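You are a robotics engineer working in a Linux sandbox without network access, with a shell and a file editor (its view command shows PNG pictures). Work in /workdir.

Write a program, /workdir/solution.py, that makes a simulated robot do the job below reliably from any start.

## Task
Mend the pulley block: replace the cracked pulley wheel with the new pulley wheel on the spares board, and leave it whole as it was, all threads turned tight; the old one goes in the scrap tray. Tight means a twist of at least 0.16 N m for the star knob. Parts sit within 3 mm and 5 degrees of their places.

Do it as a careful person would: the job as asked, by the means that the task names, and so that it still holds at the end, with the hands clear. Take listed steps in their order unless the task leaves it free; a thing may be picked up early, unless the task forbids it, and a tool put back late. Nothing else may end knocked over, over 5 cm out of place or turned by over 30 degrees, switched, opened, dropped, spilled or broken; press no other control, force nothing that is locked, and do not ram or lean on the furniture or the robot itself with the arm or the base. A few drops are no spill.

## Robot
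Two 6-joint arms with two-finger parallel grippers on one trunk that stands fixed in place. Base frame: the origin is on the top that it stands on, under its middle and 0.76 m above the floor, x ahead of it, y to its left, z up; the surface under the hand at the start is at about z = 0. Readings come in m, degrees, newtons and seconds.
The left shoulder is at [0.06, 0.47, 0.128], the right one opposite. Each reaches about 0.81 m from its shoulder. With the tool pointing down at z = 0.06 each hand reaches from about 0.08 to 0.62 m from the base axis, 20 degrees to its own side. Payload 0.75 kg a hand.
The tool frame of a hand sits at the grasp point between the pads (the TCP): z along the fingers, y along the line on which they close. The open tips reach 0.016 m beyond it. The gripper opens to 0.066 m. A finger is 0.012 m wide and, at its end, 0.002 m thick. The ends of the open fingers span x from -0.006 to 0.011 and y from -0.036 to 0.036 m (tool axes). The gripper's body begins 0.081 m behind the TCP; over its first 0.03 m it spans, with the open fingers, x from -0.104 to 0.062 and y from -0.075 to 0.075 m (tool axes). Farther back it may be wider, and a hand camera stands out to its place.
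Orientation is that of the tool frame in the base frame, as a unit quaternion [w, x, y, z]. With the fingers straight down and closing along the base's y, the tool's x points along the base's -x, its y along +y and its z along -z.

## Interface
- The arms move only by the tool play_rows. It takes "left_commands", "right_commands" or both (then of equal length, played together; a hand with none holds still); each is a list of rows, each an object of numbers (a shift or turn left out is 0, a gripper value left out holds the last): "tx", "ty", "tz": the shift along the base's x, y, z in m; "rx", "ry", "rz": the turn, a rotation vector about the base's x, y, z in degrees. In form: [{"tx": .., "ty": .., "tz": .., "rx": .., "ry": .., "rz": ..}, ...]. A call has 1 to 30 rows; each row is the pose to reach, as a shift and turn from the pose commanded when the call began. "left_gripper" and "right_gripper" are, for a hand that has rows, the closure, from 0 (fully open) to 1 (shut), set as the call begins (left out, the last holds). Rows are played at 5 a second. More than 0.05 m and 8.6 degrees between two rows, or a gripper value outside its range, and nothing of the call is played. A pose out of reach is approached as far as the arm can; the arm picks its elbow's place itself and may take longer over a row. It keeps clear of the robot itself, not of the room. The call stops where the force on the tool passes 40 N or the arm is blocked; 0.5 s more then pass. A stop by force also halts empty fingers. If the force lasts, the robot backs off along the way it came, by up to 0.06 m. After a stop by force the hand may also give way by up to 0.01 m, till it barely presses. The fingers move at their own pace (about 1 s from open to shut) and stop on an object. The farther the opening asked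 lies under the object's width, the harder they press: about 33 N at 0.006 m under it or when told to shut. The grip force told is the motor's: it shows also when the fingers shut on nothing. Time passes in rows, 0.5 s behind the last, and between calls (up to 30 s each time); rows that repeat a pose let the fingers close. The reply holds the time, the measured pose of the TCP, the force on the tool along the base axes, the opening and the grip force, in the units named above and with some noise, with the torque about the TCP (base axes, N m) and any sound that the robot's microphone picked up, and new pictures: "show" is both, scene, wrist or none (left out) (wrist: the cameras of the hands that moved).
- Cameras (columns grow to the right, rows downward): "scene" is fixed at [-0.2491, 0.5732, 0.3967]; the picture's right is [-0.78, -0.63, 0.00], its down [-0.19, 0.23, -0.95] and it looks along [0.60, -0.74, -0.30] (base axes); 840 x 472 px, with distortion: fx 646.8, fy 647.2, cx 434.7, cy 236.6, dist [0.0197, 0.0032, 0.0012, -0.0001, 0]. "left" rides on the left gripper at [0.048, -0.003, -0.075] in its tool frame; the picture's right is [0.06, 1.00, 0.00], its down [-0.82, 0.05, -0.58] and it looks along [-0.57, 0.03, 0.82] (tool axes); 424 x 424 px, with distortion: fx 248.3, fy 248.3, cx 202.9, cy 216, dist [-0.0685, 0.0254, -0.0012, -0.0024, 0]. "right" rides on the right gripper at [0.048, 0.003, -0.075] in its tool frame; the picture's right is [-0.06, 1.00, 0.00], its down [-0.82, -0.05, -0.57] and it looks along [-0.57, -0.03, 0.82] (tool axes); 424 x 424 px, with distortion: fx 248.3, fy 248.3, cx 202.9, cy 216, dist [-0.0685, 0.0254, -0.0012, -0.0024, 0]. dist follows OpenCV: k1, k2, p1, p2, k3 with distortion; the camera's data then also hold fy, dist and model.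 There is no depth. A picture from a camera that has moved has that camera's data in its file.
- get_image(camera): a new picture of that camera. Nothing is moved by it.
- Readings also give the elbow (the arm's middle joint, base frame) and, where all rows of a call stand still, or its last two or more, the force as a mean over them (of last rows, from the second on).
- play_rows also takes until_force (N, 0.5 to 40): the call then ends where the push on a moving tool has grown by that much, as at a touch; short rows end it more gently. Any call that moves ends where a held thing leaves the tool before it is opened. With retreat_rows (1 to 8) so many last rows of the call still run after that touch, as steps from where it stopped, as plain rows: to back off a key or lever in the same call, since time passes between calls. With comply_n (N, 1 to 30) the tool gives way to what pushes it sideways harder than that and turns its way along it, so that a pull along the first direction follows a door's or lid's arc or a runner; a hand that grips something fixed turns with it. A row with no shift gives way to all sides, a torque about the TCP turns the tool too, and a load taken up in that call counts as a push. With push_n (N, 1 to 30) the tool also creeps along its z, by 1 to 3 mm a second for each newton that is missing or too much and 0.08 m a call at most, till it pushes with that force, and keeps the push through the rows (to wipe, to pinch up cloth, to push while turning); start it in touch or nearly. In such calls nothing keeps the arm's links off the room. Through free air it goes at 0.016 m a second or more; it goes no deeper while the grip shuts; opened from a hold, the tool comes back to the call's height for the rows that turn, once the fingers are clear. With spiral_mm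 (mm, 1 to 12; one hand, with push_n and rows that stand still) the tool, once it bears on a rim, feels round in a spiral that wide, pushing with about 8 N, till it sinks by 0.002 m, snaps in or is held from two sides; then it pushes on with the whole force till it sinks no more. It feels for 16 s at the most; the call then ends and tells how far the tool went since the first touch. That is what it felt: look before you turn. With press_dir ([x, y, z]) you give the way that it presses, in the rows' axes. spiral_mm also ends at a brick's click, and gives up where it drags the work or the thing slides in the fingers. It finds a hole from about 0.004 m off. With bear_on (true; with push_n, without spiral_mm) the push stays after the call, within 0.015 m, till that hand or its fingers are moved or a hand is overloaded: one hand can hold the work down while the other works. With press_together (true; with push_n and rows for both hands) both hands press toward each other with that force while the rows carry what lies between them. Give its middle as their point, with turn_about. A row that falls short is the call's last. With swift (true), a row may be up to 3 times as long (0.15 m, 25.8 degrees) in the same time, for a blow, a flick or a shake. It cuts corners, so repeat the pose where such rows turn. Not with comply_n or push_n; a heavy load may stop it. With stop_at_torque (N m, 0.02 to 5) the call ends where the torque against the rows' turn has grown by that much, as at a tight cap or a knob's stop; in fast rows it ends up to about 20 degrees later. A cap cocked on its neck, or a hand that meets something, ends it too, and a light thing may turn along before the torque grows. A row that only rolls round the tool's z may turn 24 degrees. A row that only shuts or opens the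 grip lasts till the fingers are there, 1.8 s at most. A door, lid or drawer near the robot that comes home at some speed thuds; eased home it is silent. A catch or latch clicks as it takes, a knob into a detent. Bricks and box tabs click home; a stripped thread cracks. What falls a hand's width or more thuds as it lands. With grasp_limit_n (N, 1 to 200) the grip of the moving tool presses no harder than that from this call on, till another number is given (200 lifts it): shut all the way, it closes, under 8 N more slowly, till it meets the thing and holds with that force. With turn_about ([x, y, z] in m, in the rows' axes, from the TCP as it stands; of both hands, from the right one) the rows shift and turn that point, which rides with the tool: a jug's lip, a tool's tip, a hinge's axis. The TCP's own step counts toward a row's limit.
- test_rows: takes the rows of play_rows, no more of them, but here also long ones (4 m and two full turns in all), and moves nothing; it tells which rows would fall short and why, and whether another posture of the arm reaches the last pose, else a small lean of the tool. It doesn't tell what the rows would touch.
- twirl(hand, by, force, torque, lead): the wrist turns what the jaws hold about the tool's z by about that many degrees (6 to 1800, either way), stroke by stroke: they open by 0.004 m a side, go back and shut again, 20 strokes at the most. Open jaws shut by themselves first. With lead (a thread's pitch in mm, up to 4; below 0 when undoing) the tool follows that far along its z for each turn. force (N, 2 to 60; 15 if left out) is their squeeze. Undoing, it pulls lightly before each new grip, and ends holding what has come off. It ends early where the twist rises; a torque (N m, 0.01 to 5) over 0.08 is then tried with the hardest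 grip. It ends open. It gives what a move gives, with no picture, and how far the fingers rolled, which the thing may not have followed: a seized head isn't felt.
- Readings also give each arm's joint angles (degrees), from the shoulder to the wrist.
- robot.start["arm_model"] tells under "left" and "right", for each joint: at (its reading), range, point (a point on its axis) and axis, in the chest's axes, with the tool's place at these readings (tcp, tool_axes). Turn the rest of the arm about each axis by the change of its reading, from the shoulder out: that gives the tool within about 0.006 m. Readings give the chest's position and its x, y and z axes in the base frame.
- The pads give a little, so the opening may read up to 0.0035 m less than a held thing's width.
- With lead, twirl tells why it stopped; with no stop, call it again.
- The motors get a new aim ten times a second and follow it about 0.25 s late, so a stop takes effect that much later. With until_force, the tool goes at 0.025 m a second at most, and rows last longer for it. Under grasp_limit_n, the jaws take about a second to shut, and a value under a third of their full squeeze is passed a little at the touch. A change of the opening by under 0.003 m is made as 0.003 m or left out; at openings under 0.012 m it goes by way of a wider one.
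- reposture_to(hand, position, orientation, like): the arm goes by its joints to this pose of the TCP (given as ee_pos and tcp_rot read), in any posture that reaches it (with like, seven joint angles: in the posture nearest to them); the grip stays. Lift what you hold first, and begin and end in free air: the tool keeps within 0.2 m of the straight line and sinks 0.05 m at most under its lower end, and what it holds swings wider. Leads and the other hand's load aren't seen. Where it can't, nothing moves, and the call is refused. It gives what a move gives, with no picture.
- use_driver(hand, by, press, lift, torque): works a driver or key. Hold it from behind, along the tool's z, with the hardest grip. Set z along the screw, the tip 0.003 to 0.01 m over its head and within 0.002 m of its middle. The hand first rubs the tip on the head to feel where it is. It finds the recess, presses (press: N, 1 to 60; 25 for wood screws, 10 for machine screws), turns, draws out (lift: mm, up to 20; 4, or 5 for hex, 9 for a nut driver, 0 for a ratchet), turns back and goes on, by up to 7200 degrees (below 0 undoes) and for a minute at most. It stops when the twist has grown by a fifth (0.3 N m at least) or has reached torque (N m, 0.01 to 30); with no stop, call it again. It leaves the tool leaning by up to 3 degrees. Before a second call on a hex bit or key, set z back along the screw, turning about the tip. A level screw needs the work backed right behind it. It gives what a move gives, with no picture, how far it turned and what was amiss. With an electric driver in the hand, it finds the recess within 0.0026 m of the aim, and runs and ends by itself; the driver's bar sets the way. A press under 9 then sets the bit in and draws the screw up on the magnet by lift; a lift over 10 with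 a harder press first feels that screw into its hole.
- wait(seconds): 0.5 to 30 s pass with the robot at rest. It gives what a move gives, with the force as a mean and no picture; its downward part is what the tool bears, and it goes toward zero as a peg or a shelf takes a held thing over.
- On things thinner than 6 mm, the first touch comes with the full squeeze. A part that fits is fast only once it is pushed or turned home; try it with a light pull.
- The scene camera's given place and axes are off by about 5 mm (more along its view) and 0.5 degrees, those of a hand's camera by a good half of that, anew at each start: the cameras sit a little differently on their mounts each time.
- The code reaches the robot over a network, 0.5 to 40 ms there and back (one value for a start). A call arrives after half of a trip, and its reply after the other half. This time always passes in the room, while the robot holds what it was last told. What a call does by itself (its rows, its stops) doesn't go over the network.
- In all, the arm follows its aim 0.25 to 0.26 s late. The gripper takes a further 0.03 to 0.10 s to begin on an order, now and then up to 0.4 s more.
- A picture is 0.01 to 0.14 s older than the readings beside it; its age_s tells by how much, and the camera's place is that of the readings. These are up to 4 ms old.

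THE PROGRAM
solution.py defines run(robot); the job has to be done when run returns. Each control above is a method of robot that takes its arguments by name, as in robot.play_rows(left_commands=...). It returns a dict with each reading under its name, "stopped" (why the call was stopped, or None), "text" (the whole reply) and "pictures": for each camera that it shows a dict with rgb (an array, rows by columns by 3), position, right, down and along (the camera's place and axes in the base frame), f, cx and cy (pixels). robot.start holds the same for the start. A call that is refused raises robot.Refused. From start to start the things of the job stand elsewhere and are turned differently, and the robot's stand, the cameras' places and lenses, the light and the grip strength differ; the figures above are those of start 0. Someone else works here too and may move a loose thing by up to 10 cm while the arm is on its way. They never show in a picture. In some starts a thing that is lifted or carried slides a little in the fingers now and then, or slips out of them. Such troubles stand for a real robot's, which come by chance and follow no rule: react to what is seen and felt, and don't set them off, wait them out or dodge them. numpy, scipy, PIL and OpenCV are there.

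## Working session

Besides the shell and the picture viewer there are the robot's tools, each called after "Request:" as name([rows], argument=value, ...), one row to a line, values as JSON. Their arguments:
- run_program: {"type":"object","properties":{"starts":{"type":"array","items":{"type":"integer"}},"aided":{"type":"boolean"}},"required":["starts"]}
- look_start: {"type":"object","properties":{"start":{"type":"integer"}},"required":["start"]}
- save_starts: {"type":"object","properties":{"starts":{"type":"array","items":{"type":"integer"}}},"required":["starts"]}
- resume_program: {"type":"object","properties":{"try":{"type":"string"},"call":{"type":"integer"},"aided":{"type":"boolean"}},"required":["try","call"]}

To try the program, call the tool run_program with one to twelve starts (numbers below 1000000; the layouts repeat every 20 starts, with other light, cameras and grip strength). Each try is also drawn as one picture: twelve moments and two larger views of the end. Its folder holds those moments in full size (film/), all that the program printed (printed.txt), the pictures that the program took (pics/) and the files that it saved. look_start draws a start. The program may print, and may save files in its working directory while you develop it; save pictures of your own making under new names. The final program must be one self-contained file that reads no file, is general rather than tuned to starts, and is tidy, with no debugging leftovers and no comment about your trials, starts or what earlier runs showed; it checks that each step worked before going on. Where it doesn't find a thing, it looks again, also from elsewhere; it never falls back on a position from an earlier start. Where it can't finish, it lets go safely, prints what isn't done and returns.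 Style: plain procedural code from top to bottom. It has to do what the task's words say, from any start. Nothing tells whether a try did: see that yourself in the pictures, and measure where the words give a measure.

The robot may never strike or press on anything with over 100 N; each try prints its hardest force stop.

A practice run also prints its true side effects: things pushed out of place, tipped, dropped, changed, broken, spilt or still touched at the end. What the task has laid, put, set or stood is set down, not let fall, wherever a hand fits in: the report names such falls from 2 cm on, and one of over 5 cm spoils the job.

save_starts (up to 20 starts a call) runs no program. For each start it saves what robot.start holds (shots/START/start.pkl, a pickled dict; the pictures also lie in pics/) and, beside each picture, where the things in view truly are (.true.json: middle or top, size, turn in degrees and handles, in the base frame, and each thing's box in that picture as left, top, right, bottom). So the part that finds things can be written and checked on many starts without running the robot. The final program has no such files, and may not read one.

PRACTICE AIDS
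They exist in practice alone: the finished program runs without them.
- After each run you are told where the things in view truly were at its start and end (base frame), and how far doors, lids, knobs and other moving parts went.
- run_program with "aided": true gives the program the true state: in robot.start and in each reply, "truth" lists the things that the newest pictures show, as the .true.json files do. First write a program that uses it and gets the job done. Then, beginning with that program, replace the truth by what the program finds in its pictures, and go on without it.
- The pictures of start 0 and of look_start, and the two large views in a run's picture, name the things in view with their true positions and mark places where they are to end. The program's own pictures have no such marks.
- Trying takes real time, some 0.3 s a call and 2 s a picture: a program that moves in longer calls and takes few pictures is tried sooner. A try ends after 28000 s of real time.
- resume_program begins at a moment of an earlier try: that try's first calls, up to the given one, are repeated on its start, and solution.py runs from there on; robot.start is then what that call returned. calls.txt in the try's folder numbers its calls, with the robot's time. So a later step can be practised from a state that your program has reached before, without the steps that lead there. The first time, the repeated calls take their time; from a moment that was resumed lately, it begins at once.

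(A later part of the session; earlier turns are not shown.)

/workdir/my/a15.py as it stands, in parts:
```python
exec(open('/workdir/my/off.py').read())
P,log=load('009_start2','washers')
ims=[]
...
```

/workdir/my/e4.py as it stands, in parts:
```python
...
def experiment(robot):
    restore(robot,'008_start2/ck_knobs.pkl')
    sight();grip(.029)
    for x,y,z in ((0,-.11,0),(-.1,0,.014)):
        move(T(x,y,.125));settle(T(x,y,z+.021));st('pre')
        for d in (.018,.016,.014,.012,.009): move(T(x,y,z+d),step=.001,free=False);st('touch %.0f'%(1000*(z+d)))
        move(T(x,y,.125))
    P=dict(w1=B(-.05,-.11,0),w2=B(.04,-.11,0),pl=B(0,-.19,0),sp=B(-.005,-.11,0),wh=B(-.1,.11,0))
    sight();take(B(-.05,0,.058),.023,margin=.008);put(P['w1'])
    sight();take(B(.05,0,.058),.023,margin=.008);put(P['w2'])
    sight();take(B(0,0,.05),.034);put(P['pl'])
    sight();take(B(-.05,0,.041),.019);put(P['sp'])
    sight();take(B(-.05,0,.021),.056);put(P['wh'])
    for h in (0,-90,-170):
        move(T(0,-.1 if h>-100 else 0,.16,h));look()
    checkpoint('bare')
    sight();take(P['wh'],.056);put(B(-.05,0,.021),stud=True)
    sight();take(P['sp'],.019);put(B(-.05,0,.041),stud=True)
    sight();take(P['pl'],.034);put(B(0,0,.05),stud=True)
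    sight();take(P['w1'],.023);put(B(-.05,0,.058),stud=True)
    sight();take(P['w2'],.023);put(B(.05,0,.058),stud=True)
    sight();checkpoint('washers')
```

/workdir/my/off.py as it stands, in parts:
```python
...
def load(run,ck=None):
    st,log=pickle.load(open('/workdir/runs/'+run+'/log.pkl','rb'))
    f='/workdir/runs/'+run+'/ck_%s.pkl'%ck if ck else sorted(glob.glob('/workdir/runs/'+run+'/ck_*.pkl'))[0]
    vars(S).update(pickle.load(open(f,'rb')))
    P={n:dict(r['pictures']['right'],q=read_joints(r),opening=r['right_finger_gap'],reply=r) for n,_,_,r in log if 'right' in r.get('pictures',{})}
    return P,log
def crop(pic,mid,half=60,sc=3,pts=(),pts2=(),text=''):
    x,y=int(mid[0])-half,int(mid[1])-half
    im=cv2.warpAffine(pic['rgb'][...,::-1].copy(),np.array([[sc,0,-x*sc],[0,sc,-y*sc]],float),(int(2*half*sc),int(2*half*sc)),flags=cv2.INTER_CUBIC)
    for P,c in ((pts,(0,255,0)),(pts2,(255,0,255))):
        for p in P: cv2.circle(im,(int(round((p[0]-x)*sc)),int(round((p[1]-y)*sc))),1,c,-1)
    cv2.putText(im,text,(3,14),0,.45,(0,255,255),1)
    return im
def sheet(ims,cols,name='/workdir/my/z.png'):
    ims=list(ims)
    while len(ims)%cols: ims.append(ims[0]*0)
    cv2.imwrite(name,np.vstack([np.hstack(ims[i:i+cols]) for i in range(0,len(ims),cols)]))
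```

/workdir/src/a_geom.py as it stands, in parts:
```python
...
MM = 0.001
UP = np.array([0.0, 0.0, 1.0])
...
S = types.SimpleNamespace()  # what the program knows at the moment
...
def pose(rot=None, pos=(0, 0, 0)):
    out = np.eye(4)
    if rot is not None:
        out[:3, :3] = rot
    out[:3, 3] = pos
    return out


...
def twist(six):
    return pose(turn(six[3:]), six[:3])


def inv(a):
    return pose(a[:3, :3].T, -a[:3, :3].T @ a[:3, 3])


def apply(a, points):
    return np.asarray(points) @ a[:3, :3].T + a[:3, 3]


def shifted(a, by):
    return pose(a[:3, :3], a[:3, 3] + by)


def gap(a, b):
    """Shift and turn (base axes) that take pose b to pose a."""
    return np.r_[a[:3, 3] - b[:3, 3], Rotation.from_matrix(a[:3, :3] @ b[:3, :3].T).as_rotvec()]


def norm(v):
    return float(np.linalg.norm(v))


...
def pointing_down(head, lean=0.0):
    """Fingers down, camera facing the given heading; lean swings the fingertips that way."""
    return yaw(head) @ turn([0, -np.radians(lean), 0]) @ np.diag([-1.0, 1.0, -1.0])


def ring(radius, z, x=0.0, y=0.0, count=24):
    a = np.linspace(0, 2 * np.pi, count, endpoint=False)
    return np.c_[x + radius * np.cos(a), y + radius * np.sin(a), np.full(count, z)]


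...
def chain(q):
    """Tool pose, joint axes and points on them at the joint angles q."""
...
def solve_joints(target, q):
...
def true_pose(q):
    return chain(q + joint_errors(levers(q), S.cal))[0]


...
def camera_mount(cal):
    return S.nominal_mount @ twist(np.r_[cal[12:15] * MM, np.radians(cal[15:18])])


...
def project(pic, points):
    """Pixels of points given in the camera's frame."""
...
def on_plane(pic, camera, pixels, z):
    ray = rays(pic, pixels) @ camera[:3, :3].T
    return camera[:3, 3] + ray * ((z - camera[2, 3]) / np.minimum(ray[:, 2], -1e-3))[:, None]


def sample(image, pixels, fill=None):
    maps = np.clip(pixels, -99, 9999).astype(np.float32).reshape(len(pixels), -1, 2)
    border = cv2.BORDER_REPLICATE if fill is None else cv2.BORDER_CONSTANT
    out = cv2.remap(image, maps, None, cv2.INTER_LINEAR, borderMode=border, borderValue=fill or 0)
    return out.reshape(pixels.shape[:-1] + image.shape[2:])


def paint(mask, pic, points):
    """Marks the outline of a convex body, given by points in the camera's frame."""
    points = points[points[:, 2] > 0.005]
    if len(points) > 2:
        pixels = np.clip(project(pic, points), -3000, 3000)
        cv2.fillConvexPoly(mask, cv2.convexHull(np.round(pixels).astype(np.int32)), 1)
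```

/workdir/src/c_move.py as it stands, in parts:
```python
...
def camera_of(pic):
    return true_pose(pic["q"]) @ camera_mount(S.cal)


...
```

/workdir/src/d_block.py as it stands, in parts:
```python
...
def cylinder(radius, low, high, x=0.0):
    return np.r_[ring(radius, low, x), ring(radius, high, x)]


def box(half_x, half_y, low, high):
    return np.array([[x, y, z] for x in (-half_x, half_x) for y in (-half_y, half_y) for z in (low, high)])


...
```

View /workdir/my/z.png

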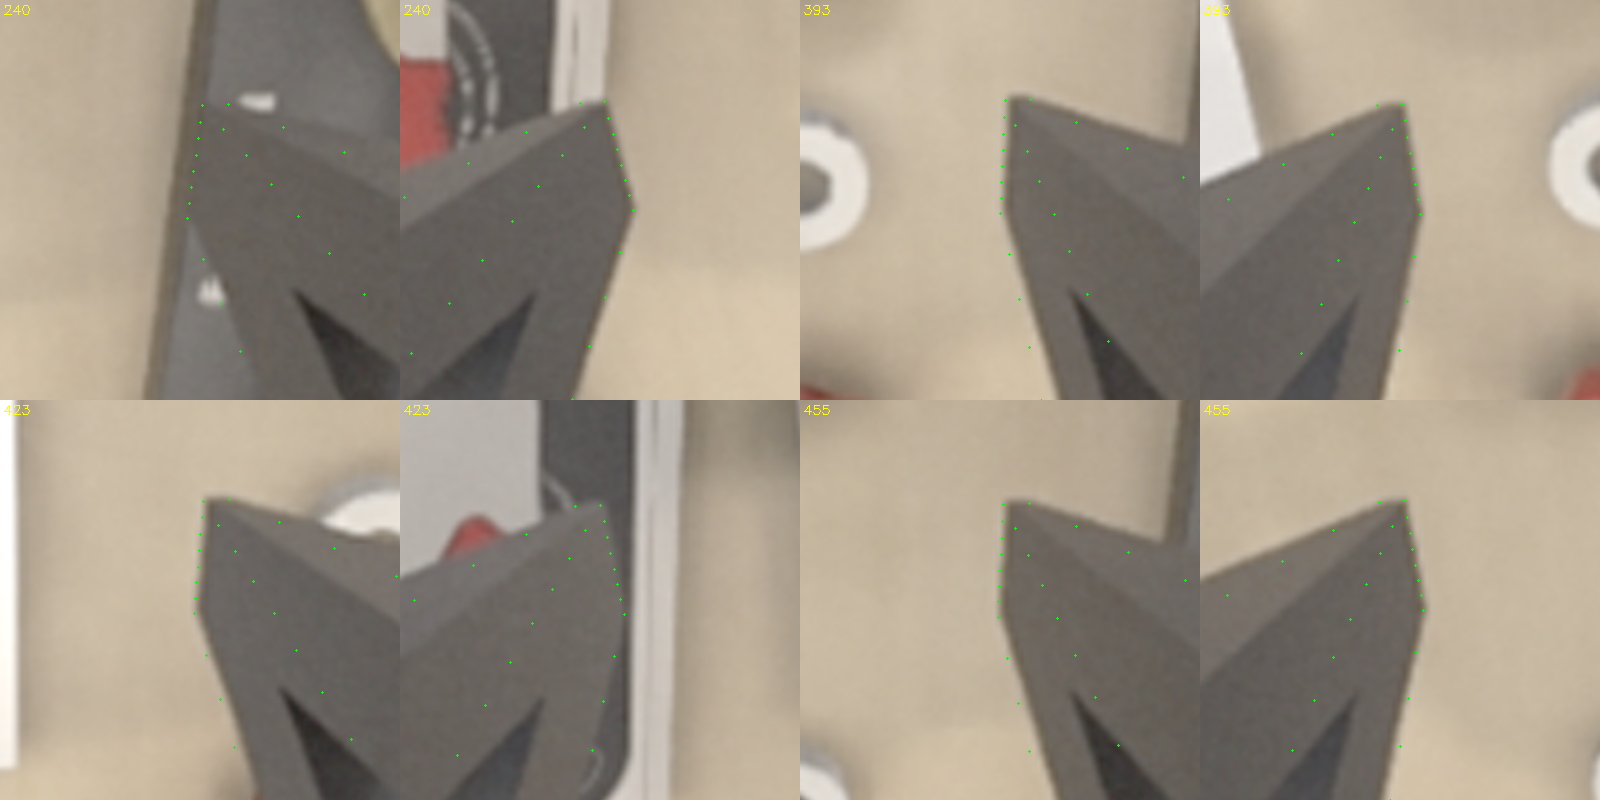

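```bash
cd /workdir && cp -r src my/src_v1 && cat > src/b_fit.py <<'E'


# ---------------------------------------------------------------- outlines

# One finger in the tool's frame, with y counted outward from its pad.
FINGER = np.array([[9, 0, 16], [-1, 0, 16], [9, 2, 16], [-1, 2, 16], [-7, 1, -21], [11.5, 1, -21], [11, 20, -21],
                   [-7, 20, -21], [-13, 2, -70], [13, 2, -70], [13, 50, -35], [13, 40, -70]]) * MM
FINGER_SLIDE = np.array([[x, y, z] for x in (-12, 15) for y in (22, 75) for z in (-36, -60)]) * MM


def hidden(pic, bodies=()):
    """Mask of what the fingers and the given convex bodies (points in the base frame) cover."""
    mask = np.zeros(pic["rgb"].shape[:2], np.uint8)
    from_tool = inv(camera_mount(S.cal))
    for side in (1, -1):
        for shape in (FINGER, FINGER_SLIDE):
            paint(mask, pic, apply(from_tool, (shape + [0, pic["opening"] / 2, 0]) * [1, side, 1]))
    from_base = inv(camera_of(pic))
    for body in bodies:
        paint(mask, pic, apply(from_base, body))
    mask[[0, -1]] = 1
    mask[:, [0, -1]] = 1
    return cv2.dilate(mask, np.ones((3, 3), np.uint8))


def edges(points, along, outward, foot=None):
    """Rows of an outline: point, direction, outward side, and the height at which the edge shows
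    when its wall faces the camera."""
    return np.c_[points, along, outward, points[:, 2] if foot is None else np.full(len(points), foot)]


def edge_line(a, b, count, outward, foot=None):
    a, b = np.array(a, float), np.array(b, float)
    points = a + np.linspace(0, 1, count)[:, None] * (b - a)
    return edges(points, np.tile((b - a) / norm(b - a), (count, 1)), np.tile(outward, (count, 1)), foot)


def edge_ring(radius, z, count, x=0.0, y=0.0, foot=None):
    out = ring(1.0, 0.0, count=count)
    return edges(ring(radius, z, x, y, count), np.cross(UP, out), out, foot)


def edge_box(half_x, half_y, z, step, foot=None, corner=0.002):
    x, y = half_x - corner, half_y - corner
    return np.concatenate(
        [edge_line([-x, s * half_y, z], [x, s * half_y, z], int(2 * x / step), [0, s, 0], foot) for s in (1, -1)]
        + [edge_line([s * half_x, -y, z], [s * half_x, y, z], int(3 * y / step), [s, 0, 0], foot) for s in (1, -1)])


def facing(outline, eye):
    """The points of an outline as they show from a place given in its own frame."""
    toward = ((eye - outline[:, :3]) * outline[:, 6:9]).sum(1) > 0
    return np.c_[outline[:, :2], np.where(toward, outline[:, 9], outline[:, 2])]


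def measure_edges(pic, image, mask, seen, outline, reach, contrast):
    """Looks across the projected outline for the steepest change of a colour image, or for the
    steepest outward rise of a grey one."""
    points = facing(outline, inv(seen)[:3, 3])
    pixels = project(pic, apply(seen, points))
    along = project(pic, apply(seen, points + 1e-4 * outline[:, 3:6])) - pixels
    across = project(pic, apply(seen, points + 1e-4 * outline[:, 6:9])) - pixels
    normal = np.c_[along[:, 1], -along[:, 0]] / (np.linalg.norm(along, axis=1)[:, None] + 1e-12)
    normal *= np.where((normal * across).sum(1) < 0, -1, 1)[:, None]
    steps = np.arange(-reach - 1, reach + 1.01, 0.25)
    lines = pixels[:, None] + steps[None, :, None] * normal[:, None]
    profile = sample(image, lines)
    rise = profile[:, 6:] - profile[:, :-6]
    if rise.ndim == 3:
        rise = np.linalg.norm(rise, axis=2)
    rise[sample(mask, lines[:, 3:-3], fill=1) > 0] = 0
    steps, rows = steps[3:-3], np.arange(len(outline))
    best = np.clip((rise * (1 - 0.5 * (steps / (reach + 1)) ** 2)).argmax(1), 1, len(steps) - 2)
    before, peak, after = rise[rows, best - 1], rise[rows, best], rise[rows, best + 1]
    offset = steps[best] + 0.125 * np.clip((before - after) / np.minimum(before - 2 * peak + after, -1e-6), -4, 4)
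    visible = sample(mask, pixels, fill=1) == 0
    found = visible & (peak > contrast) & (np.minimum(before, after) > 0) & (np.abs(offset) < reach)
    return points[found], (pixels + offset[:, None] * normal)[found], normal[found], int(visible.sum())


def fit_outline(views, outline, guess, spread, reaches, contrast, start=None):
    """Fits a thing's pose to the edges in the views, each a picture, the image to search and a mask.

    spread says how far (mm and degrees, in the thing's axes) the pose may be off the guess.
    """
    spread = np.r_[np.array(spread[:3]) * MM, np.radians(spread[3:])]
    six = np.zeros(6) if start is None else gap(inv(guess) @ start, np.eye(4))
    guesses = [inv(camera_of(pic)) @ guess for pic, _, _ in views]
    for reach in reaches:
        marks = [measure_edges(*view, seen @ twist(six), outline, reach, contrast) for view, seen in zip(views, guesses)]

        def misfit(x):
            return np.concatenate([((project(view[0], apply(seen @ twist(x), points)) - goal) * normal).sum(1)
                                   for view, seen, (points, goal, normal, _) in zip(views, guesses, marks)])

        for _ in range(4):
            miss = misfit(six)
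            jac = np.stack([(misfit(six + 1e-6 * e) - miss) / 1e-6 for e in np.eye(6)], 1)
            scale = max(0.4, reach / 4)
            weight = 1 / (1 + (miss / scale) ** 2) / (2 * scale) ** 2
            info = (jac * weight[:, None]).T @ jac
            six -= np.linalg.solve(info + np.diag(spread ** -2), jac.T @ (weight * miss) + six / spread ** 2)
    good = int((np.abs(misfit(six)) < 0.8).sum())
    return types.SimpleNamespace(at=guess @ twist(six), six=six, info=info, good=good,
                                 share=good / max(1, sum(mark[3] for mark in marks)))


def colours(pic):
    """The picture, with its dark tones lifted."""
    return cv2.GaussianBlur(np.sqrt(pic["rgb"].astype(np.float32) * 255), (0, 0), 0.6)


def brightness(pic):
    return cv2.GaussianBlur(pic["rgb"][..., 0].astype(np.float32), (0, 0), 0.6)
E
cat > my/a16.py <<'E'
exec(open('/workdir/my/off.py').read())
P,log=load('009_start2','washers')
P8,_=load('008_start2');load('009_start2','washers')
def knob(g):
    a=np.linspace(0,2*np.pi,72,endpoint=False)
    r=g[0]+g[1]*np.cos(6*a)+g[5]*np.cos(12*a);dr=-6*g[1]*np.sin(6*a)-12*g[5]*np.sin(12*a)
    out=ring(1,0,count=72);al=np.cross(UP,out)*r[:,None]+out*dr[:,None];al/=np.linalg.norm(al,axis=1)[:,None]
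    return np.r_[edges(out*r[:,None]+g[3]*UP,al,np.cross(al,UP),g[2]),edge_ring(g[4],g[6],18)]
ringp=lambda g:np.r_[edge_ring(g[0],g[1],36,foot=g[2]),edge_ring(g[3],g[4],20)]
wheel=lambda g:np.r_[edge_ring(g[0],g[1],48,foot=g[2]),edge_ring(g[3],g[4],28),edge_ring(g[5],g[4],20)]
plate=lambda g:np.r_[edge_box(g[0],g[1],g[2],.004,foot=g[3]),edge_ring(g[4],g[5],16,.05),edge_ring(g[4],g[5],16,-.05)]
B=lambda x,y,z:S.block@pose(None,[x,y,z])
Hd=lambda n,z:true_pose(P[n]['q'])@pose(np.diag([-1.,1,-1]),[-.003,0,z])
sets=dict(
 washer=(ringp,[11.5,8,0,5.6,8],[(P[n],B(-.05,-.111,0)) for n in (240,455,457,351,261)]+[(P[n],B(.04,-.111,0)) for n in (269,487,489)],[(P[n],Hd(n,.0189)) for n in (232,261,469,501)]),
 spacer=(ringp,[9.5,9,0,5.6,9],[(P[n],B(-.005,-.111,0)) for n in (323,393,395,351,455,457)],[(P[n],Hd(n,.0189)) for n in (315,312,407,410)]),
 wheel=(wheel,[28,20,0,10.5,20,7.5],[(P[n],B(-.1,.11,0)) for n in (349,361,363)]+[(P[n],B(-.05,0,.021)) for n in (325,328,330,388)],[(P[n],Hd(n,.0172)) for n in (338,341)]),
 plate=(plate,[80,17,8,0,5.6,8],[(P[n],B(0,-.19,0)) for n in (296,423,425,351)]+[(P[n],B(0,0,.05)) for n in (271,274,276,450,452)],[(P[n],Hd(n,.017)) for n in (285,288)]),
 knob=(knob,[18.3,1.7,16,24,4.2,0,25.5],[(P8[n],B(.0025-.05,-.003,.0665)) for n in (11,13,15,17,21,23,29)]+[(P8[n],B(.0025+.05,-.003,.0665)) for n in (15,17,21,27)],[]))
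ims=[]
for name,(fn,g,L,H) in sets.items():
    g=np.array(g)*MM;D=[]
    for it in range(2):
        D=[]
        for pic,guess in L:
            v=[(pic,colours(pic),hidden(pic))]
            f=fit_outline(v,fn(g),guess,[3,3,.01,.01,.01,5 if name in('plate','knob') else .01],(7,5,3,2,2),6)
            if it: print(name,f.good,round(f.share,2),f.six[:2]*1000,end=' | ')
            if f.share>.5:
                seen=inv(camera_of(pic))@f.at;o=fn(g);o2=np.array(o)
                pts,goal,nr,_=measure_edges(*v[0],seen,o,2,6);al=facing(o,inv(seen)[:3,3]);idx=[np.abs(al-p).sum(1).argmin() for p in pts]
                D.append((pic,seen,idx,goal,nr))
        def res(x):
            gg=x[:len(g)]*MM;out=[(x[:len(g)]-g0)*.5];o=fn(gg)
            for i,(pic,seen,idx,goal,nr) in enumerate(D):
                y=x[len(g)+3*i:][:3];T=seen@twist([y[0]*MM,y[1]*MM,0,0,0,y[2]*.01])
                out+=[((project(pic,apply(T,facing(o,inv(seen)[:3,3])[idx]))-goal)*nr).sum(1),y*.1]
            return np.concatenate(out)
        g0=g/MM;r=least_squares(res,np.r_[g/MM,np.zeros(3*len(D))],loss='cauchy',f_scale=.4);g=r.x[:len(g)]*MM
    print('\n',name,g/MM,np.median(abs(r.fun)))
    for pic,guess in H:
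        f=fit_outline([(pic,colours(pic),hidden(pic))],fn(g),guess,[3,1,3,1,5,2],(7,5,3,2,2),6);print('  held',f.good,round(f.share,2),f.six[:3]*1000,np.degrees(f.six[3:]))
    pic,seen,idx,goal,nr=D[2];ims.append(crop(pic,project(pic,seen[:3,3]),60,3,goal,project(pic,apply(seen,facing(fn(g),inv(seen)[:3,3])))))
sheet(ims,5)
E
python3 my/a16.py
```

```text
washer 54 0.96 [-0.29  0.45] | washer 56 1.0 [-0.02  0.23] | washer 44 0.79 [0.43 0.22] | washer 56 1.0 [-1.03  0.11] | washer 0 0.0 [0. 0.] | washer 56 1.0 [ 1.11 -0.64] | washer 56 1.0 [ 1.2  -0.72] | washer 51 0.91 [ 1.78 -0.9 ] | 
 washer [11.86 11.89 11.77  5.34 11.96] 0.15144348492788604
  held 31 0.67 [-0.55  0.03 -2.03] [-0.04  2.93  0.  ]
  held 32 0.7 [ 0.59  0.26 -2.13] [ 0.2   1.84 -0.02]
  held 32 0.7 [-1.26  0.03 -0.62] [-0.1   1.37  0.01]
  held 34 0.74 [ 0.3   0.05 -1.39] [-0.06  2.68  0.01]
spacer 53 0.95 [-0.09 -0.14] | spacer 52 0.93 [-0.17 -0.13] | spacer 53 0.95 [ 0.46 -0.29] | spacer 48 0.86 [-0.35 -0.61] | spacer 0 0.0 [0. 0.] | spacer 0 0.0 [0. 0.] | 
 spacer [10.09  9.    0.86  5.69  8.43] 0.18548048383273713
  held 39 0.85 [1.3  0.06 0.21] [ 0.08  0.67 -0.  ]
  held 35 0.76 [0.76 0.08 1.43] [ 0.01 -0.05 -0.  ]
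  held 40 0.89 [-0.23  0.09  1.78] [-0.09  0.4   0.  ]
  held 35 0.78 [-0.15  0.06  1.52] [-0.05  0.84  0.  ]
wheel 67 0.7 [1.8  1.81] | wheel 68 0.71 [2.17 1.6 ] | wheel 31 0.32 [-0.24  1.07] | wheel 43 0.45 [-0.3  -0.55] | wheel 44 0.46 [-0.14  0.49] | wheel 41 0.43 [-0.3   0.54] | wheel 40 0.42 [ 0.74 -0.33] | 
 wheel [29.99 13.66 12.61  9.74 20.34  7.11] 0.2773881851272932
  held 27 0.32 [ 1.88 -0.19 -0.01] [ 0.09 -6.59  0.02]
  held 30 0.36 [ 2.93  0.01 -0.64] [-0.52 -5.51 -0.08]Traceback (most recent call last):
  File "/workdir/my/a16.py", line 43, in <module>
    pic,seen,idx,goal,nr=D[2];ims.append(crop(pic,project(pic,seen[:3,3]),60,3,goal,project(pic,apply(seen,facing(fn(g),inv(seen)[:3,3])))))
                         ~^^^
IndexError: list index out of range
```

```bash
cd /workdir && cat > my/a17.py <<'E'
exec(open('/workdir/my/off.py').read())
P,log=load('009_start2','washers')
B=lambda x,y,z:S.block@pose(None,[x,y,z])
Hd=lambda n,z:true_pose(P[n]['q'])@pose(np.diag([-1.,1,-1]),[-.003,0,z])
ims=[]
red=np.r_[edge_ring(.0097,.0203,28),edge_ring(.0071,.0203,20)]
for n,g,h in ((361,B(-.1,.11,0),60),(363,B(-.1,.11,0),80),(330,B(-.05,0,.021),80),(341,Hd(341,.0172),100),(353,B(-.1,.11,0),60),(323,B(-.05,0,.021),60)):
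    pic=P[n];im=cv2.GaussianBlur(pic['rgb'].astype('f4')@np.float32([1,-1,0]),(0,0),.6)
    f=fit_outline([(pic,np.dstack([im]*3),hidden(pic))],red,g,[3,3,.01,.01,.01,.01],(7,5,3,2,2),6);print(f.share,f.six[:3]*1000)
    seen=inv(camera_of(pic))@f.at
    o=np.r_[red,edge_ring(.030,.018,48,foot=.002)]
    ims.append(crop(pic,project(pic,apply(seen,[0,0,.012])),h,240/h,project(pic,apply(seen,facing(o,inv(seen)[:3,3]))),project(pic,apply(seen,ring(.028,.02,count=36)))))
sheet(ims,3)
E
python3 my/a17.py
```

```text
0.5416666666666666 [-0.37  0.83 -0.  ]
0.3958333333333333 [0.3  0.58 0.  ]
0.3125 [-0.08 -0.4   0.  ]
0.3333333333333333 [ 1.01 -0.05  0.  ]
0.0 [0. 0. 0.]
0.3958333333333333 [0.81 0.82 0.  ]
```

View /workdir/my/z.png

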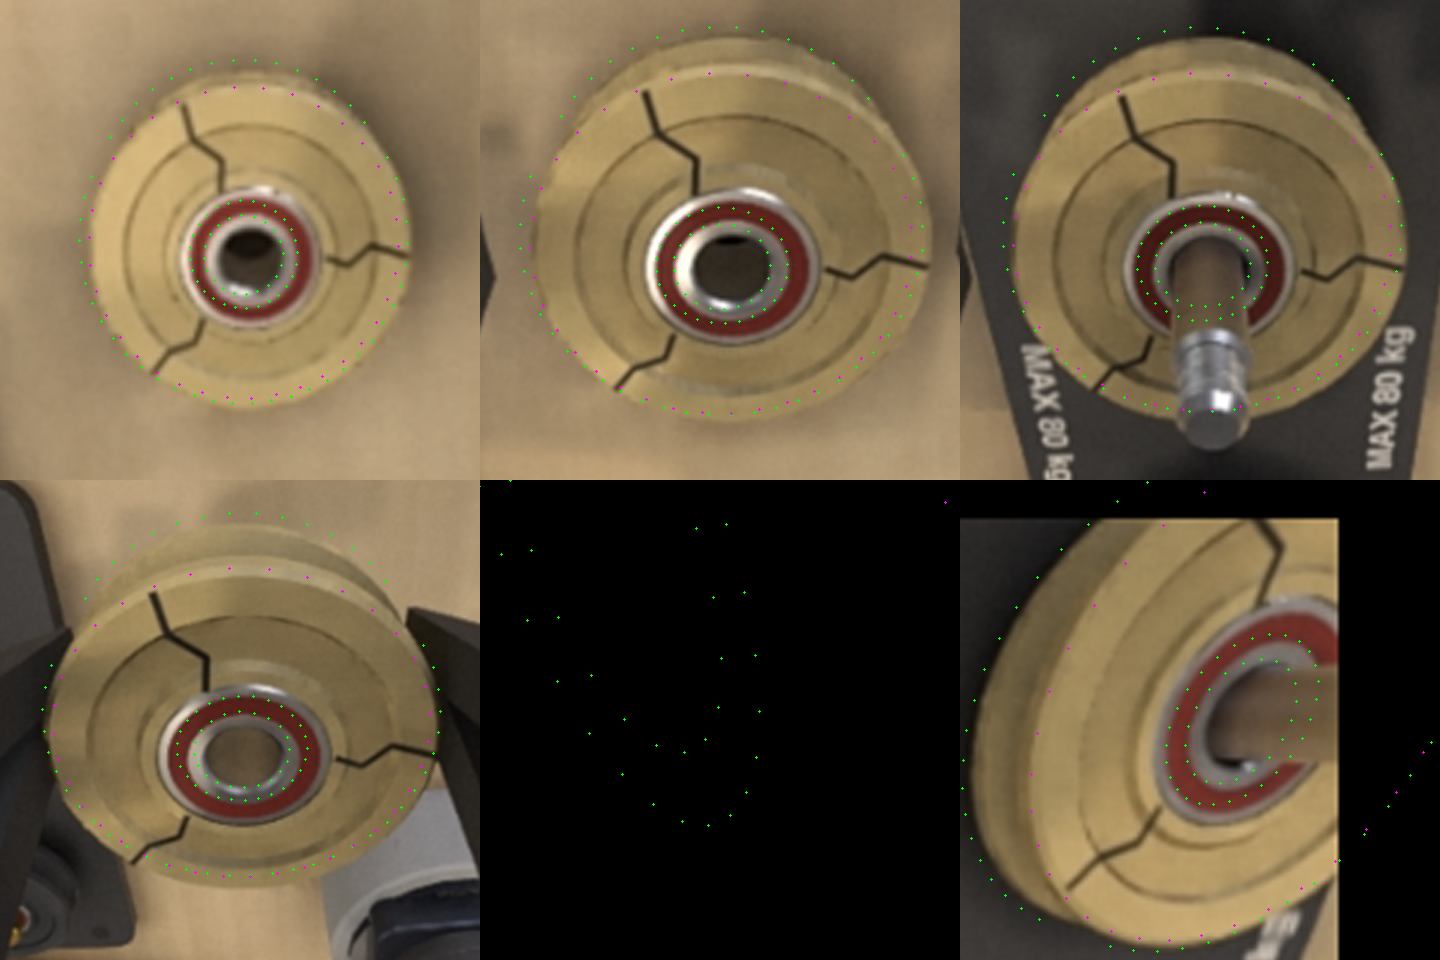

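```bash
cd /workdir && cat > my/a18.py <<'E'
exec(open('/workdir/my/off.py').read())
P,log=load('009_start2','washers')
B=lambda x,y,z:S.block@pose(None,[x,y,z])
def radius(pic,im,at,r0,z,foot=None):
    best=None;r=r0
    for it in range(5):
        o=edge_ring(r,z,40,foot=foot);v=[(pic,im,hidden(pic))]
        f=fit_outline(v,o,at,[3,3,.01,.01,.01,.01],(3,2,2) if it<2 else (1.5,),4);at=f.at;seen=inv(camera_of(pic))@at
        pts,goal,nr,_=measure_edges(*v[0],seen,o,2.5 if it<2 else 1.5,4)
        e=((goal-project(pic,apply(seen,pts)))*nr).sum(1);p2=pts.copy();p2[:,:2]*=1+1e-4/r
        k=((project(pic,apply(seen,p2))-project(pic,apply(seen,pts)))*nr).sum(1)/1e-4
        r+=np.median(e/k)
    return '%.0f:%.2f(%.2f)'%(1000*(camera_of(pic)[2,3]-at[2,3]-z),1000*r,f.share)
rg=lambda pic:np.dstack([cv2.GaussianBlur(pic['rgb'].astype('f4')@np.float32([1,-1,0]),(0,0),.6)]*3)
for r0 in (.0108,.0078):
    print('bench',[radius(P[n],rg(P[n]),B(-.1,.11,0),r0,.02) for n in (349,361,363,367)])
    print('block',[radius(P[n],rg(P[n]),B(-.05,0,.021),r0,.02) for n in (325,328,330,333,388)])
print('rim',[radius(P[n],colours(P[n]),B(-.05,0,.021),.0288,.02,.0) for n in (325,328,330,333,388)])
print('washer',[radius(P[n],colours(P[n]),B(-.05,-.111,0),.0118,.008,.0) for n in (240,455,457,462)],[radius(P[n],colours(P[n]),B(.04,-.111,0),.0118,.008,.0) for n in (269,487,489,494)])
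print('spacer',[radius(P[n],colours(P[n]),B(-.005,-.111,0),.0098,.009,.0) for n in (323,393,395,400)])
E
python3 my/a18.py
```

```text
bench ['182:9.64(0.68)', '182:9.71(0.65)', '97:9.83(0.62)', '73:10.82(0.40)']
block ['197:11.14(0.85)', '157:11.18(0.82)', '98:11.36(0.88)', '72:11.48(0.68)', '158:11.16(0.88)']
bench ['182:8.28(1.00)', '182:8.28(1.00)', '97:8.49(1.00)', '73:8.18(0.33)']
block ['197:8.37(0.88)', '157:8.57(0.82)', '98:8.53(0.80)', '72:8.59(0.72)', '158:8.55(0.90)']
rim ['197:29.27(1.00)', '157:29.46(1.00)', '98:29.55(0.90)', '72:29.25(0.38)', '158:29.39(1.00)']
washer ['193:11.55(0.78)', '191:11.52(0.90)', '109:12.02(0.62)', '86:12.24(1.00)'] ['193:11.68(1.00)', '190:11.69(0.90)', '110:12.13(0.85)', '86:12.24(0.88)']
spacer ['191:10.00(0.93)', '191:10.04(0.90)', '108:9.98(1.00)', '85:9.99(0.97)']
```

```bash
cd /workdir && ls runs/009_start2 runs/009_start2/pics | head -20; cat > my/a19.py <<'E'
exec(open('/workdir/my/off.py').read())
P,log=load('009_start2','washers')
B=lambda x,y,z:S.block@pose(None,[x,y,z])
for n in (271,274,276,281,450,452):
    pic=P[n];v=[(pic,colours(pic),hidden(pic))];out=[]
    at=fit_outline(v,edge_box(.08,.017,.008,.003),B(0,0,.05),[3,3,.01,.01,.01,3],(5,3,2),6).at
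    seen=inv(camera_of(pic))@at
    for s in (1,-1):
        o=edge_line([-.02,s*.017,.008],[.0,s*.017,.008],20,[0,s,0]);pts,goal,nr,_=measure_edges(*v[0],seen,o,4,6)
        w=apply(inv(at),on_plane(pic,camera_of(pic),goal,.058));out.append(np.median(w[:,1])*1000)
    print(n,round(1000*(camera_of(pic)[2,3]-.058)),round(out[0]-out[1],2))
for n in (271,274,276,281,450,452,225,333):
    pic=P[n];v=[(pic,brightness(pic),hidden(pic))];out=[];at=S.block
    seen=inv(camera_of(pic))@at
    for s in (1,-1):
        o=edge_line([-.1,s*.045,.014],[-.02,s*.045,.014],40,[0,s,0]);pts,goal,nr,_=measure_edges(*v[0],seen,o,5,6)
        w=apply(inv(at),on_plane(pic,camera_of(pic),goal,.014));out.append(np.median(w[:,1])*1000)
    print('base',n,round(1000*(camera_of(pic)[2,3]-.014)),round(out[0]-out[1],2))
E
python3 my/a19.py
```

```text
runs/009_start2:
calls.txt
ck_bare.pkl
ck_washers.pkl
film
film.png
log.pkl
pics
printed.txt
solution.py

runs/009_start2/pics:
225_right.json
225_right.png
227_right.json
227_right.png
254_right.json
254_right.png
257_right.json
257_right.png
271 180 34.85
274 140 34.82
276 109 34.99
281 84 34.91
450 145 34.81
452 178 34.78
base 271 224 89.98
base 274 184 89.91
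base 276 153 89.85
base 281 128 89.65
base 450 189 89.79
base 452 222 89.94
base 225 138 89.88
base 333 99 89.72
```

```bash
cd /workdir && python3 - <<'E'
s=open('my/a16.py').read()
s=s.replace("[11.5,8,0,5.6,8]","[12,8,0,5.4,8]").replace("[9.5,9,0,5.6,9]","[10,8.6,.4,5.6,9]").replace("[28,20,0,10.5,20,7.5]","[29.3,19.5,.5,11.2,20.5,8.4]").replace("[80,17,8,0,5.6,8]","[80.3,17.45,8,0,5.6,8]").replace("[18.3,1.7,16,24,4.2,0,25.5]","[18.4,1.75,16,24,4.2,0,25.5]")
s=s.replace("(x[:len(g)]-g0)*.5]","(x[:len(g)]-g0)*W[name]]").replace("ims=[]\n","ims=[]\nW=dict(washer=[.5,20,20,.5,20],spacer=[.5,20,20,.5,20],wheel=[.5,3,3,.5,3,.5],plate=[.5,.5,20,20,.5,20],knob=[.5,.5,.5,.5,.5,.5,2])\n")
s=s.replace("f=fit_outline(v,fn(g),guess,[3,3,.01,.01,.01,5 if name in('plate','knob') else .01],(7,5,3,2,2),6)","f=fit_outline(v,fn(g),guess,[3,3,.01,.01,.01,5 if name in('plate','knob') else .01],(7,5,3,2,2) if name!='wheel' else (3,3,2,2),6)")
s=s.replace("B(.0025-.05,-.003,.0665)","B(.0025-.05,-.003,.0665)").replace("print(name,f.good,round(f.share,2),f.six[:2]*1000,end=' | ')","print(f.good,round(f.share,2),end=' | ')")
s=s.replace("pic,seen,idx,goal,nr=D[2];ims","if D: pic,seen,idx,goal,nr=D[min(2,len(D)-1)];ims")
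s=s.replace("B(0,-.19,0)) for n in (296,423,425,351)","B(0,-.19,0)) for n in (296,423,425)").replace("B(0,0,.05)) for n in (271,274,276,450,452)","B(0,0,.05)) for n in (271,274,276,450,452)")
open('my/a16.py','w').write(s)
E
python3 my/a16.py
```

```text
44 0.79 | 45 0.8 | 41 0.73 | 55 0.98 | 0 0.0 | 48 0.86 | 47 0.84 | 48 0.86 | 
 washer [12.02  8.02  0.    5.5   7.98] 0.18499360612018306
  held 41 0.85 [0.78 0.   0.31] [-0.09 -1.51 -0.01]
  held 42 0.88 [1.34 0.13 0.72] [ 0.13 -1.62  0.01]
  held 38 0.79 [ 1.   -0.    0.24] [-0.03 -0.36 -0.  ]
  held 41 0.85 [1.52 0.06 0.91] [-0.14 -0.47 -0.  ]
52 0.93 | 50 0.89 | 52 0.93 | 48 0.86 | 0 0.0 | 0 0.0 | 
 spacer [10.12  8.61  0.41  5.72  8.98] 0.20717753174853132
  held 38 0.83 [ 1.96  0.07 -0.34] [ 0.01 -2.26  0.  ]
  held 33 0.72 [1.54 0.13 0.83] [ 0.08 -3.43  0.01]
  held 38 0.83 [0.46 0.16 1.32] [-0.13 -3.01 -0.01]
  held 31 0.67 [0.4  0.08 1.22] [-0.06 -1.71 -0.  ]
69 0.72 | 79 0.82 | 26 0.27 | 90 0.94 | 91 0.95 | 82 0.85 | 91 0.95 | 
 wheel [29.14 21.67  3.94 10.99 22.65  8.42] 0.1360240641986067
  held 81 0.94 [1.08 0.06 0.1 ] [-0.22 -0.23 -0.  ]
  held 73 0.85 [ 1.44  0.1  -0.25] [-0.12 -0.42 -0.  ]
105 0.89 | 106 0.89 | 80 0.7 | 115 0.87 | 96 0.83 | 78 0.69 | 98 0.85 | 119 0.9 | 
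 plate [81.06 17.38  8.   -0.    5.95  8.03] 0.18356987533648667
  held 85 0.83 [-0.71  0.12  1.22] [ 0.01 -0.96  0.36]
  held 77 0.75 [-0.83 -0.04  0.89] [ 0.04 -1.04  0.3 ]
67 0.74 | 70 0.78 | 78 0.87 | 0 0.0 | 64 0.86 | 74 0.82 | 85 0.94 | 75 0.89 | 84 0.93 | 82 0.91 | 89 0.99 | 
 knob [17.84  1.74 19.25 28.56  4.06  0.02 30.42] 0.24302717751064648
```

View /workdir/my/z.png

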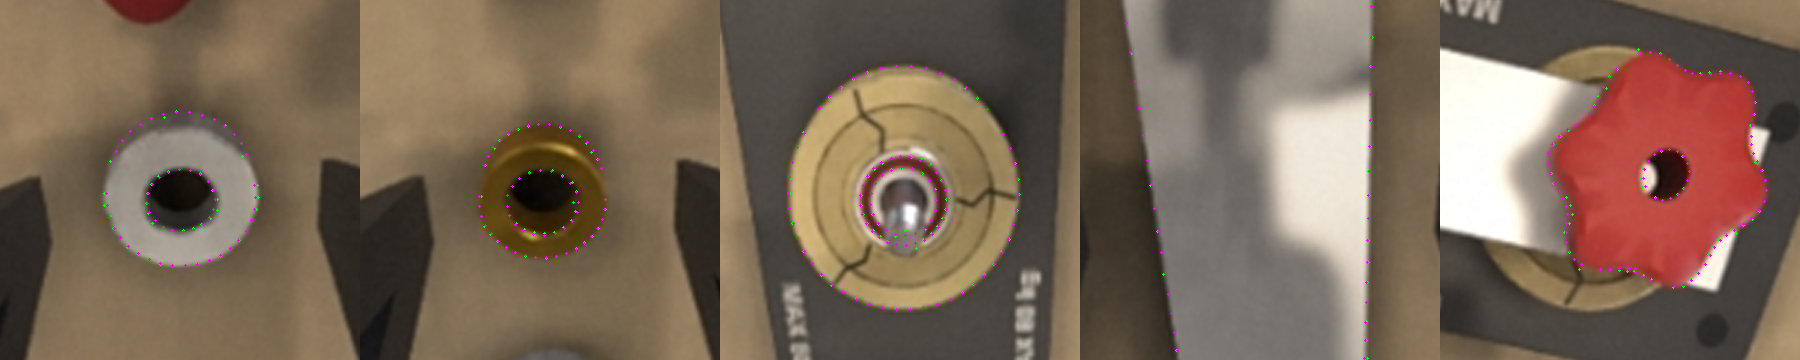

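```bash
cd /workdir && cat > my/a20.py <<'E'
src=open('/workdir/my/a16.py').read()
exec(src[:src.index('sets=dict')])
base=np.concatenate([edge_box(.115,.045,.014,.0045,0.,.0126)]+[edge_ring(.0045,.014,12,s*.1012,t*.028) for s in(1,-1) for t in(1,-1)])
def blk(pic,g):
    bodies=[cylinder(0.03,0.02,0.042,x) for x in (.05,-.05)]+[cylinder(0.021,0.06,0.093,x) for x in (.05,-.05)]+[box(0.082,0.018,0.05,0.058)]
    f=fit_outline([(pic,brightness(pic),hidden(pic,[apply(g,b) for b in bodies]))],base,g,[3,3,.5,.2,.2,2],(6,4,2.5,2),4);return f.at
load('008_start2');K=[(P8[n],blk(P8[n],S.block)) for n in (3,9,11,13,15,17,19,21,23,25,27,29)]
load('009_start2','washers');Wl=[(P[n],blk(P[n],S.block)) for n in (298,301,303,323,325,328,330,388,390)];Pl=[(P[n],blk(P[n],S.block)) for n in (271,274,276,450,452)]
for name,fn,g,L,w in (('knob',knob,[18.4,1.75,16,24,4.2,0,25.5],[(p,b@pose(None,[x,0,.0665])) for p,b in K for x in(.05,-.05)],.1),('wheel',wheel,[29.3,19.5,.5,11.2,20.5,8.4],[(p,b@pose(None,[-.05,0,.021])) for p,b in Wl],.3),('plate',plate,[81,17.4,8,0,5.9,8],[(p,b@pose(None,[0,0,.05])) for p,b in Pl+K],.3)):
    g=np.array(g)*MM
    for it in range(3):
        D=[]
        for pic,at in L:
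            v=(pic,colours(pic),hidden(pic));seen=inv(camera_of(pic))@at;o=fn(g)
            pts,goal,nr,vis=measure_edges(*v,seen,o,3,8);al=facing(o,inv(seen)[:3,3]);idx=[np.abs(al-p).sum(1).argmin() for p in pts]
            if len(idx)>20: D.append((pic,seen,idx,goal,nr))
        def res(x):
            o=fn(x[:len(g)]*MM);out=[(x[:len(g)]-g0)*w]
            for i,(pic,seen,idx,goal,nr) in enumerate(D):
                y=x[len(g)+3*i:][:3];T=seen@twist([y[0]*MM,y[1]*MM,0,0,0,y[2]*.02])
                out+=[((project(pic,apply(T,facing(o,inv(seen)[:3,3])[idx]))-goal)*nr).sum(1)*.3,y*2]
            return np.concatenate(out)
        g0=g/MM;r=least_squares(res,np.r_[g/MM,np.zeros(3*len(D))],loss='soft_l1',f_scale=.3);g=r.x[:len(g)]*MM
    print(name,len(D),g/MM,np.median(abs(r.fun))/.3)
E
python3 my/a20.py
```

```text
knob 22 [18.24  1.73 15.5  25.68  4.03  0.03 27.63] 0.33272539653059646
wheel 9 [28.97 22.33  3.64 10.99 23.16  8.25] 0.18352103124881416
plate 17 [80.29 17.15 10.23  5.99  5.72 10.27] 0.2836759246836402
```

```bash
cd /workdir && cat > my/a21.py <<'E'
src=open('/workdir/my/a20.py').read()
exec(src[:src.index('for name,fn')])
def bm(g):
    L,W=g[0]-g[4],g[1]-g[4];p=[]
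    for s in(1,-1):
        p+=[edge_line([-L,s*g[1],g[2]],[L,s*g[1],g[2]],44,[0,s,0],g[3]),edge_line([s*g[0],-W,g[2]],[s*g[0],W,g[2]],18,[s,0,0],g[3])]
        for t in(1,-1):
            c=edge_ring(g[4],g[2],20,s*L,t*W,g[3]);p+=[c[(s*c[:,6]>.1)&(t*c[:,7]>.1)],edge_ring(g[7],g[8],12,s*g[5],t*g[6])]
    return np.concatenate(p)
L=K+Wl+Pl
for w in ([.1]*9,[.1,.1,.1,50,.1,.1,.1,.1,.1]):
  g=np.array([115,45,11.7,0,12.6,101.2,28,4.5,11.7])*MM
  for it in range(3):
    D=[]
    for pic,at in L:
        bodies=[cylinder(0.03,0.02,0.042,x) for x in (.05,-.05)]+[cylinder(0.021,0.06,0.093,x) for x in (.05,-.05)]+[box(0.082,0.018,0.05,0.058)]
        at=shifted(at,.0023*UP)
        v=(pic,brightness(pic),hidden(pic,[apply(at,b) for b in bodies]));seen=inv(camera_of(pic))@at;o=bm(g)
        pts,goal,nr,vis=measure_edges(*v,seen,o,3,4);al=facing(o,inv(seen)[:3,3]);idx=[np.abs(al-p).sum(1).argmin() for p in pts]
        D.append((pic,seen,idx,goal,nr))
    def res(x):
        o=bm(x[:len(g)]*MM);out=[(x[:len(g)]-g0)*w]
        for i,(pic,seen,idx,goal,nr) in enumerate(D):
            y=x[len(g)+3*i:][:3];T=seen@twist([y[0]*MM,y[1]*MM,0,0,0,y[2]*.01])
            out+=[((project(pic,apply(T,facing(o,inv(seen)[:3,3])[idx]))-goal)*nr).sum(1)*.3,y*.5]
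        return np.concatenate(out)
    g0=g/MM;r=least_squares(res,np.r_[g/MM,np.zeros(3*len(D))],loss='soft_l1',f_scale=.1);g=r.x[:len(g)]*MM
  print(len(D),g/MM,np.median(abs(r.fun))/.3,r.cost)
E
python3 my/a21.py
```

```text
26 [114.94  44.92  11.96   1.09  12.4  101.04  27.98   4.89  12.81] 0.08967046221945557 2.7657619493925694
26 [114.98  44.94  11.89   0.    12.38 101.08  28.     4.9   12.66] 0.08915602020169164 2.809863594487834
```

```bash
cd /workdir
cat > my/a22.py <<'E'
exec(open('/workdir/my/off.py').read())
P,log=load('009_start2','washers');S.cal=np.zeros(18)
print(S.limits,S.points)
for z in (.02,.08,.125,.2,.27):
  out=[]
  for lean in (-20,0,10,20,30,40):
    q=np.array([50,10,80,0,90,0.]);ok=[]
    for rs in (np.arange(.35,.9,.01),np.arange(.35,.05,-.01)):
      q=np.array([90,10,80,0,90,0.])
      for r in rs:
        T=pose(pointing_down(90,lean),[.06,-.47+r,z]);q=solve_joints(T,q)
        if norm(gap(T,chain(q)[0]))>1e-3 or (q<S.limits[:,0]+4).any() or (q>S.limits[:,1]-4).any() or q[2]<25:break
        ok.append(r)
    out.append('%d:%.2f-%.2f'%(lean,min(ok),max(ok)) if ok else '-')
  print(z,out)
for r in (.2,.3,.5,.55,.58): print(r,solve_joints(pose(pointing_down(90,0),[.06,-.47+r,.02]),np.array([90,10,80,0,90,0.])))
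E
python3 my/a22.py
```

```text
[[-175.  175.]
 [-104.   70.]
 [   2.  178.]
 [-175.  175.]
 [-105.  126.]
 [-175.  175.]] [[ 0.06 -0.47  0.08]
 [ 0.06 -0.47  0.13]
 [ 0.06 -0.47  0.43]
 [ 0.19 -0.32  0.43]
 [ 0.26 -0.24  0.43]
 [ 0.26 -0.25  0.32]]
0.02 ['-20:0.06-0.52', '0:0.06-0.59', '10:0.06-0.62', '20:0.12-0.66', '30:0.17-0.69', '40:0.21-0.72']
0.08 ['-20:0.06-0.51', '0:0.06-0.58', '10:0.06-0.61', '20:0.06-0.65', '30:0.07-0.68', '40:0.11-0.72']
0.125 ['-20:0.06-0.50', '0:0.06-0.56', '10:0.06-0.60', '20:0.06-0.64', '30:0.06-0.67', '40:0.09-0.71']
0.2 ['-20:0.06-0.45', '0:0.06-0.53', '10:0.06-0.57', '20:0.06-0.61', '30:0.06-0.64', '40:0.06-0.68']
0.27 ['-20:0.08-0.37', '0:0.06-0.49', '10:0.06-0.53', '20:0.06-0.57', '30:0.06-0.61', '40:0.06-0.65']
0.2 [ 90.01 -13.13 148.64   0.    44.53  -0.03]
0.3 [ 90.01   3.89 128.86   0.    47.3   -0.03]
0.5 [90.01 35.79 77.14  0.   67.12 -0.04]
0.55 [90.01 46.53 57.26  0.   76.26 -0.04]
0.58 [90.   55.69 39.71  0.   84.65 -0.04]
```

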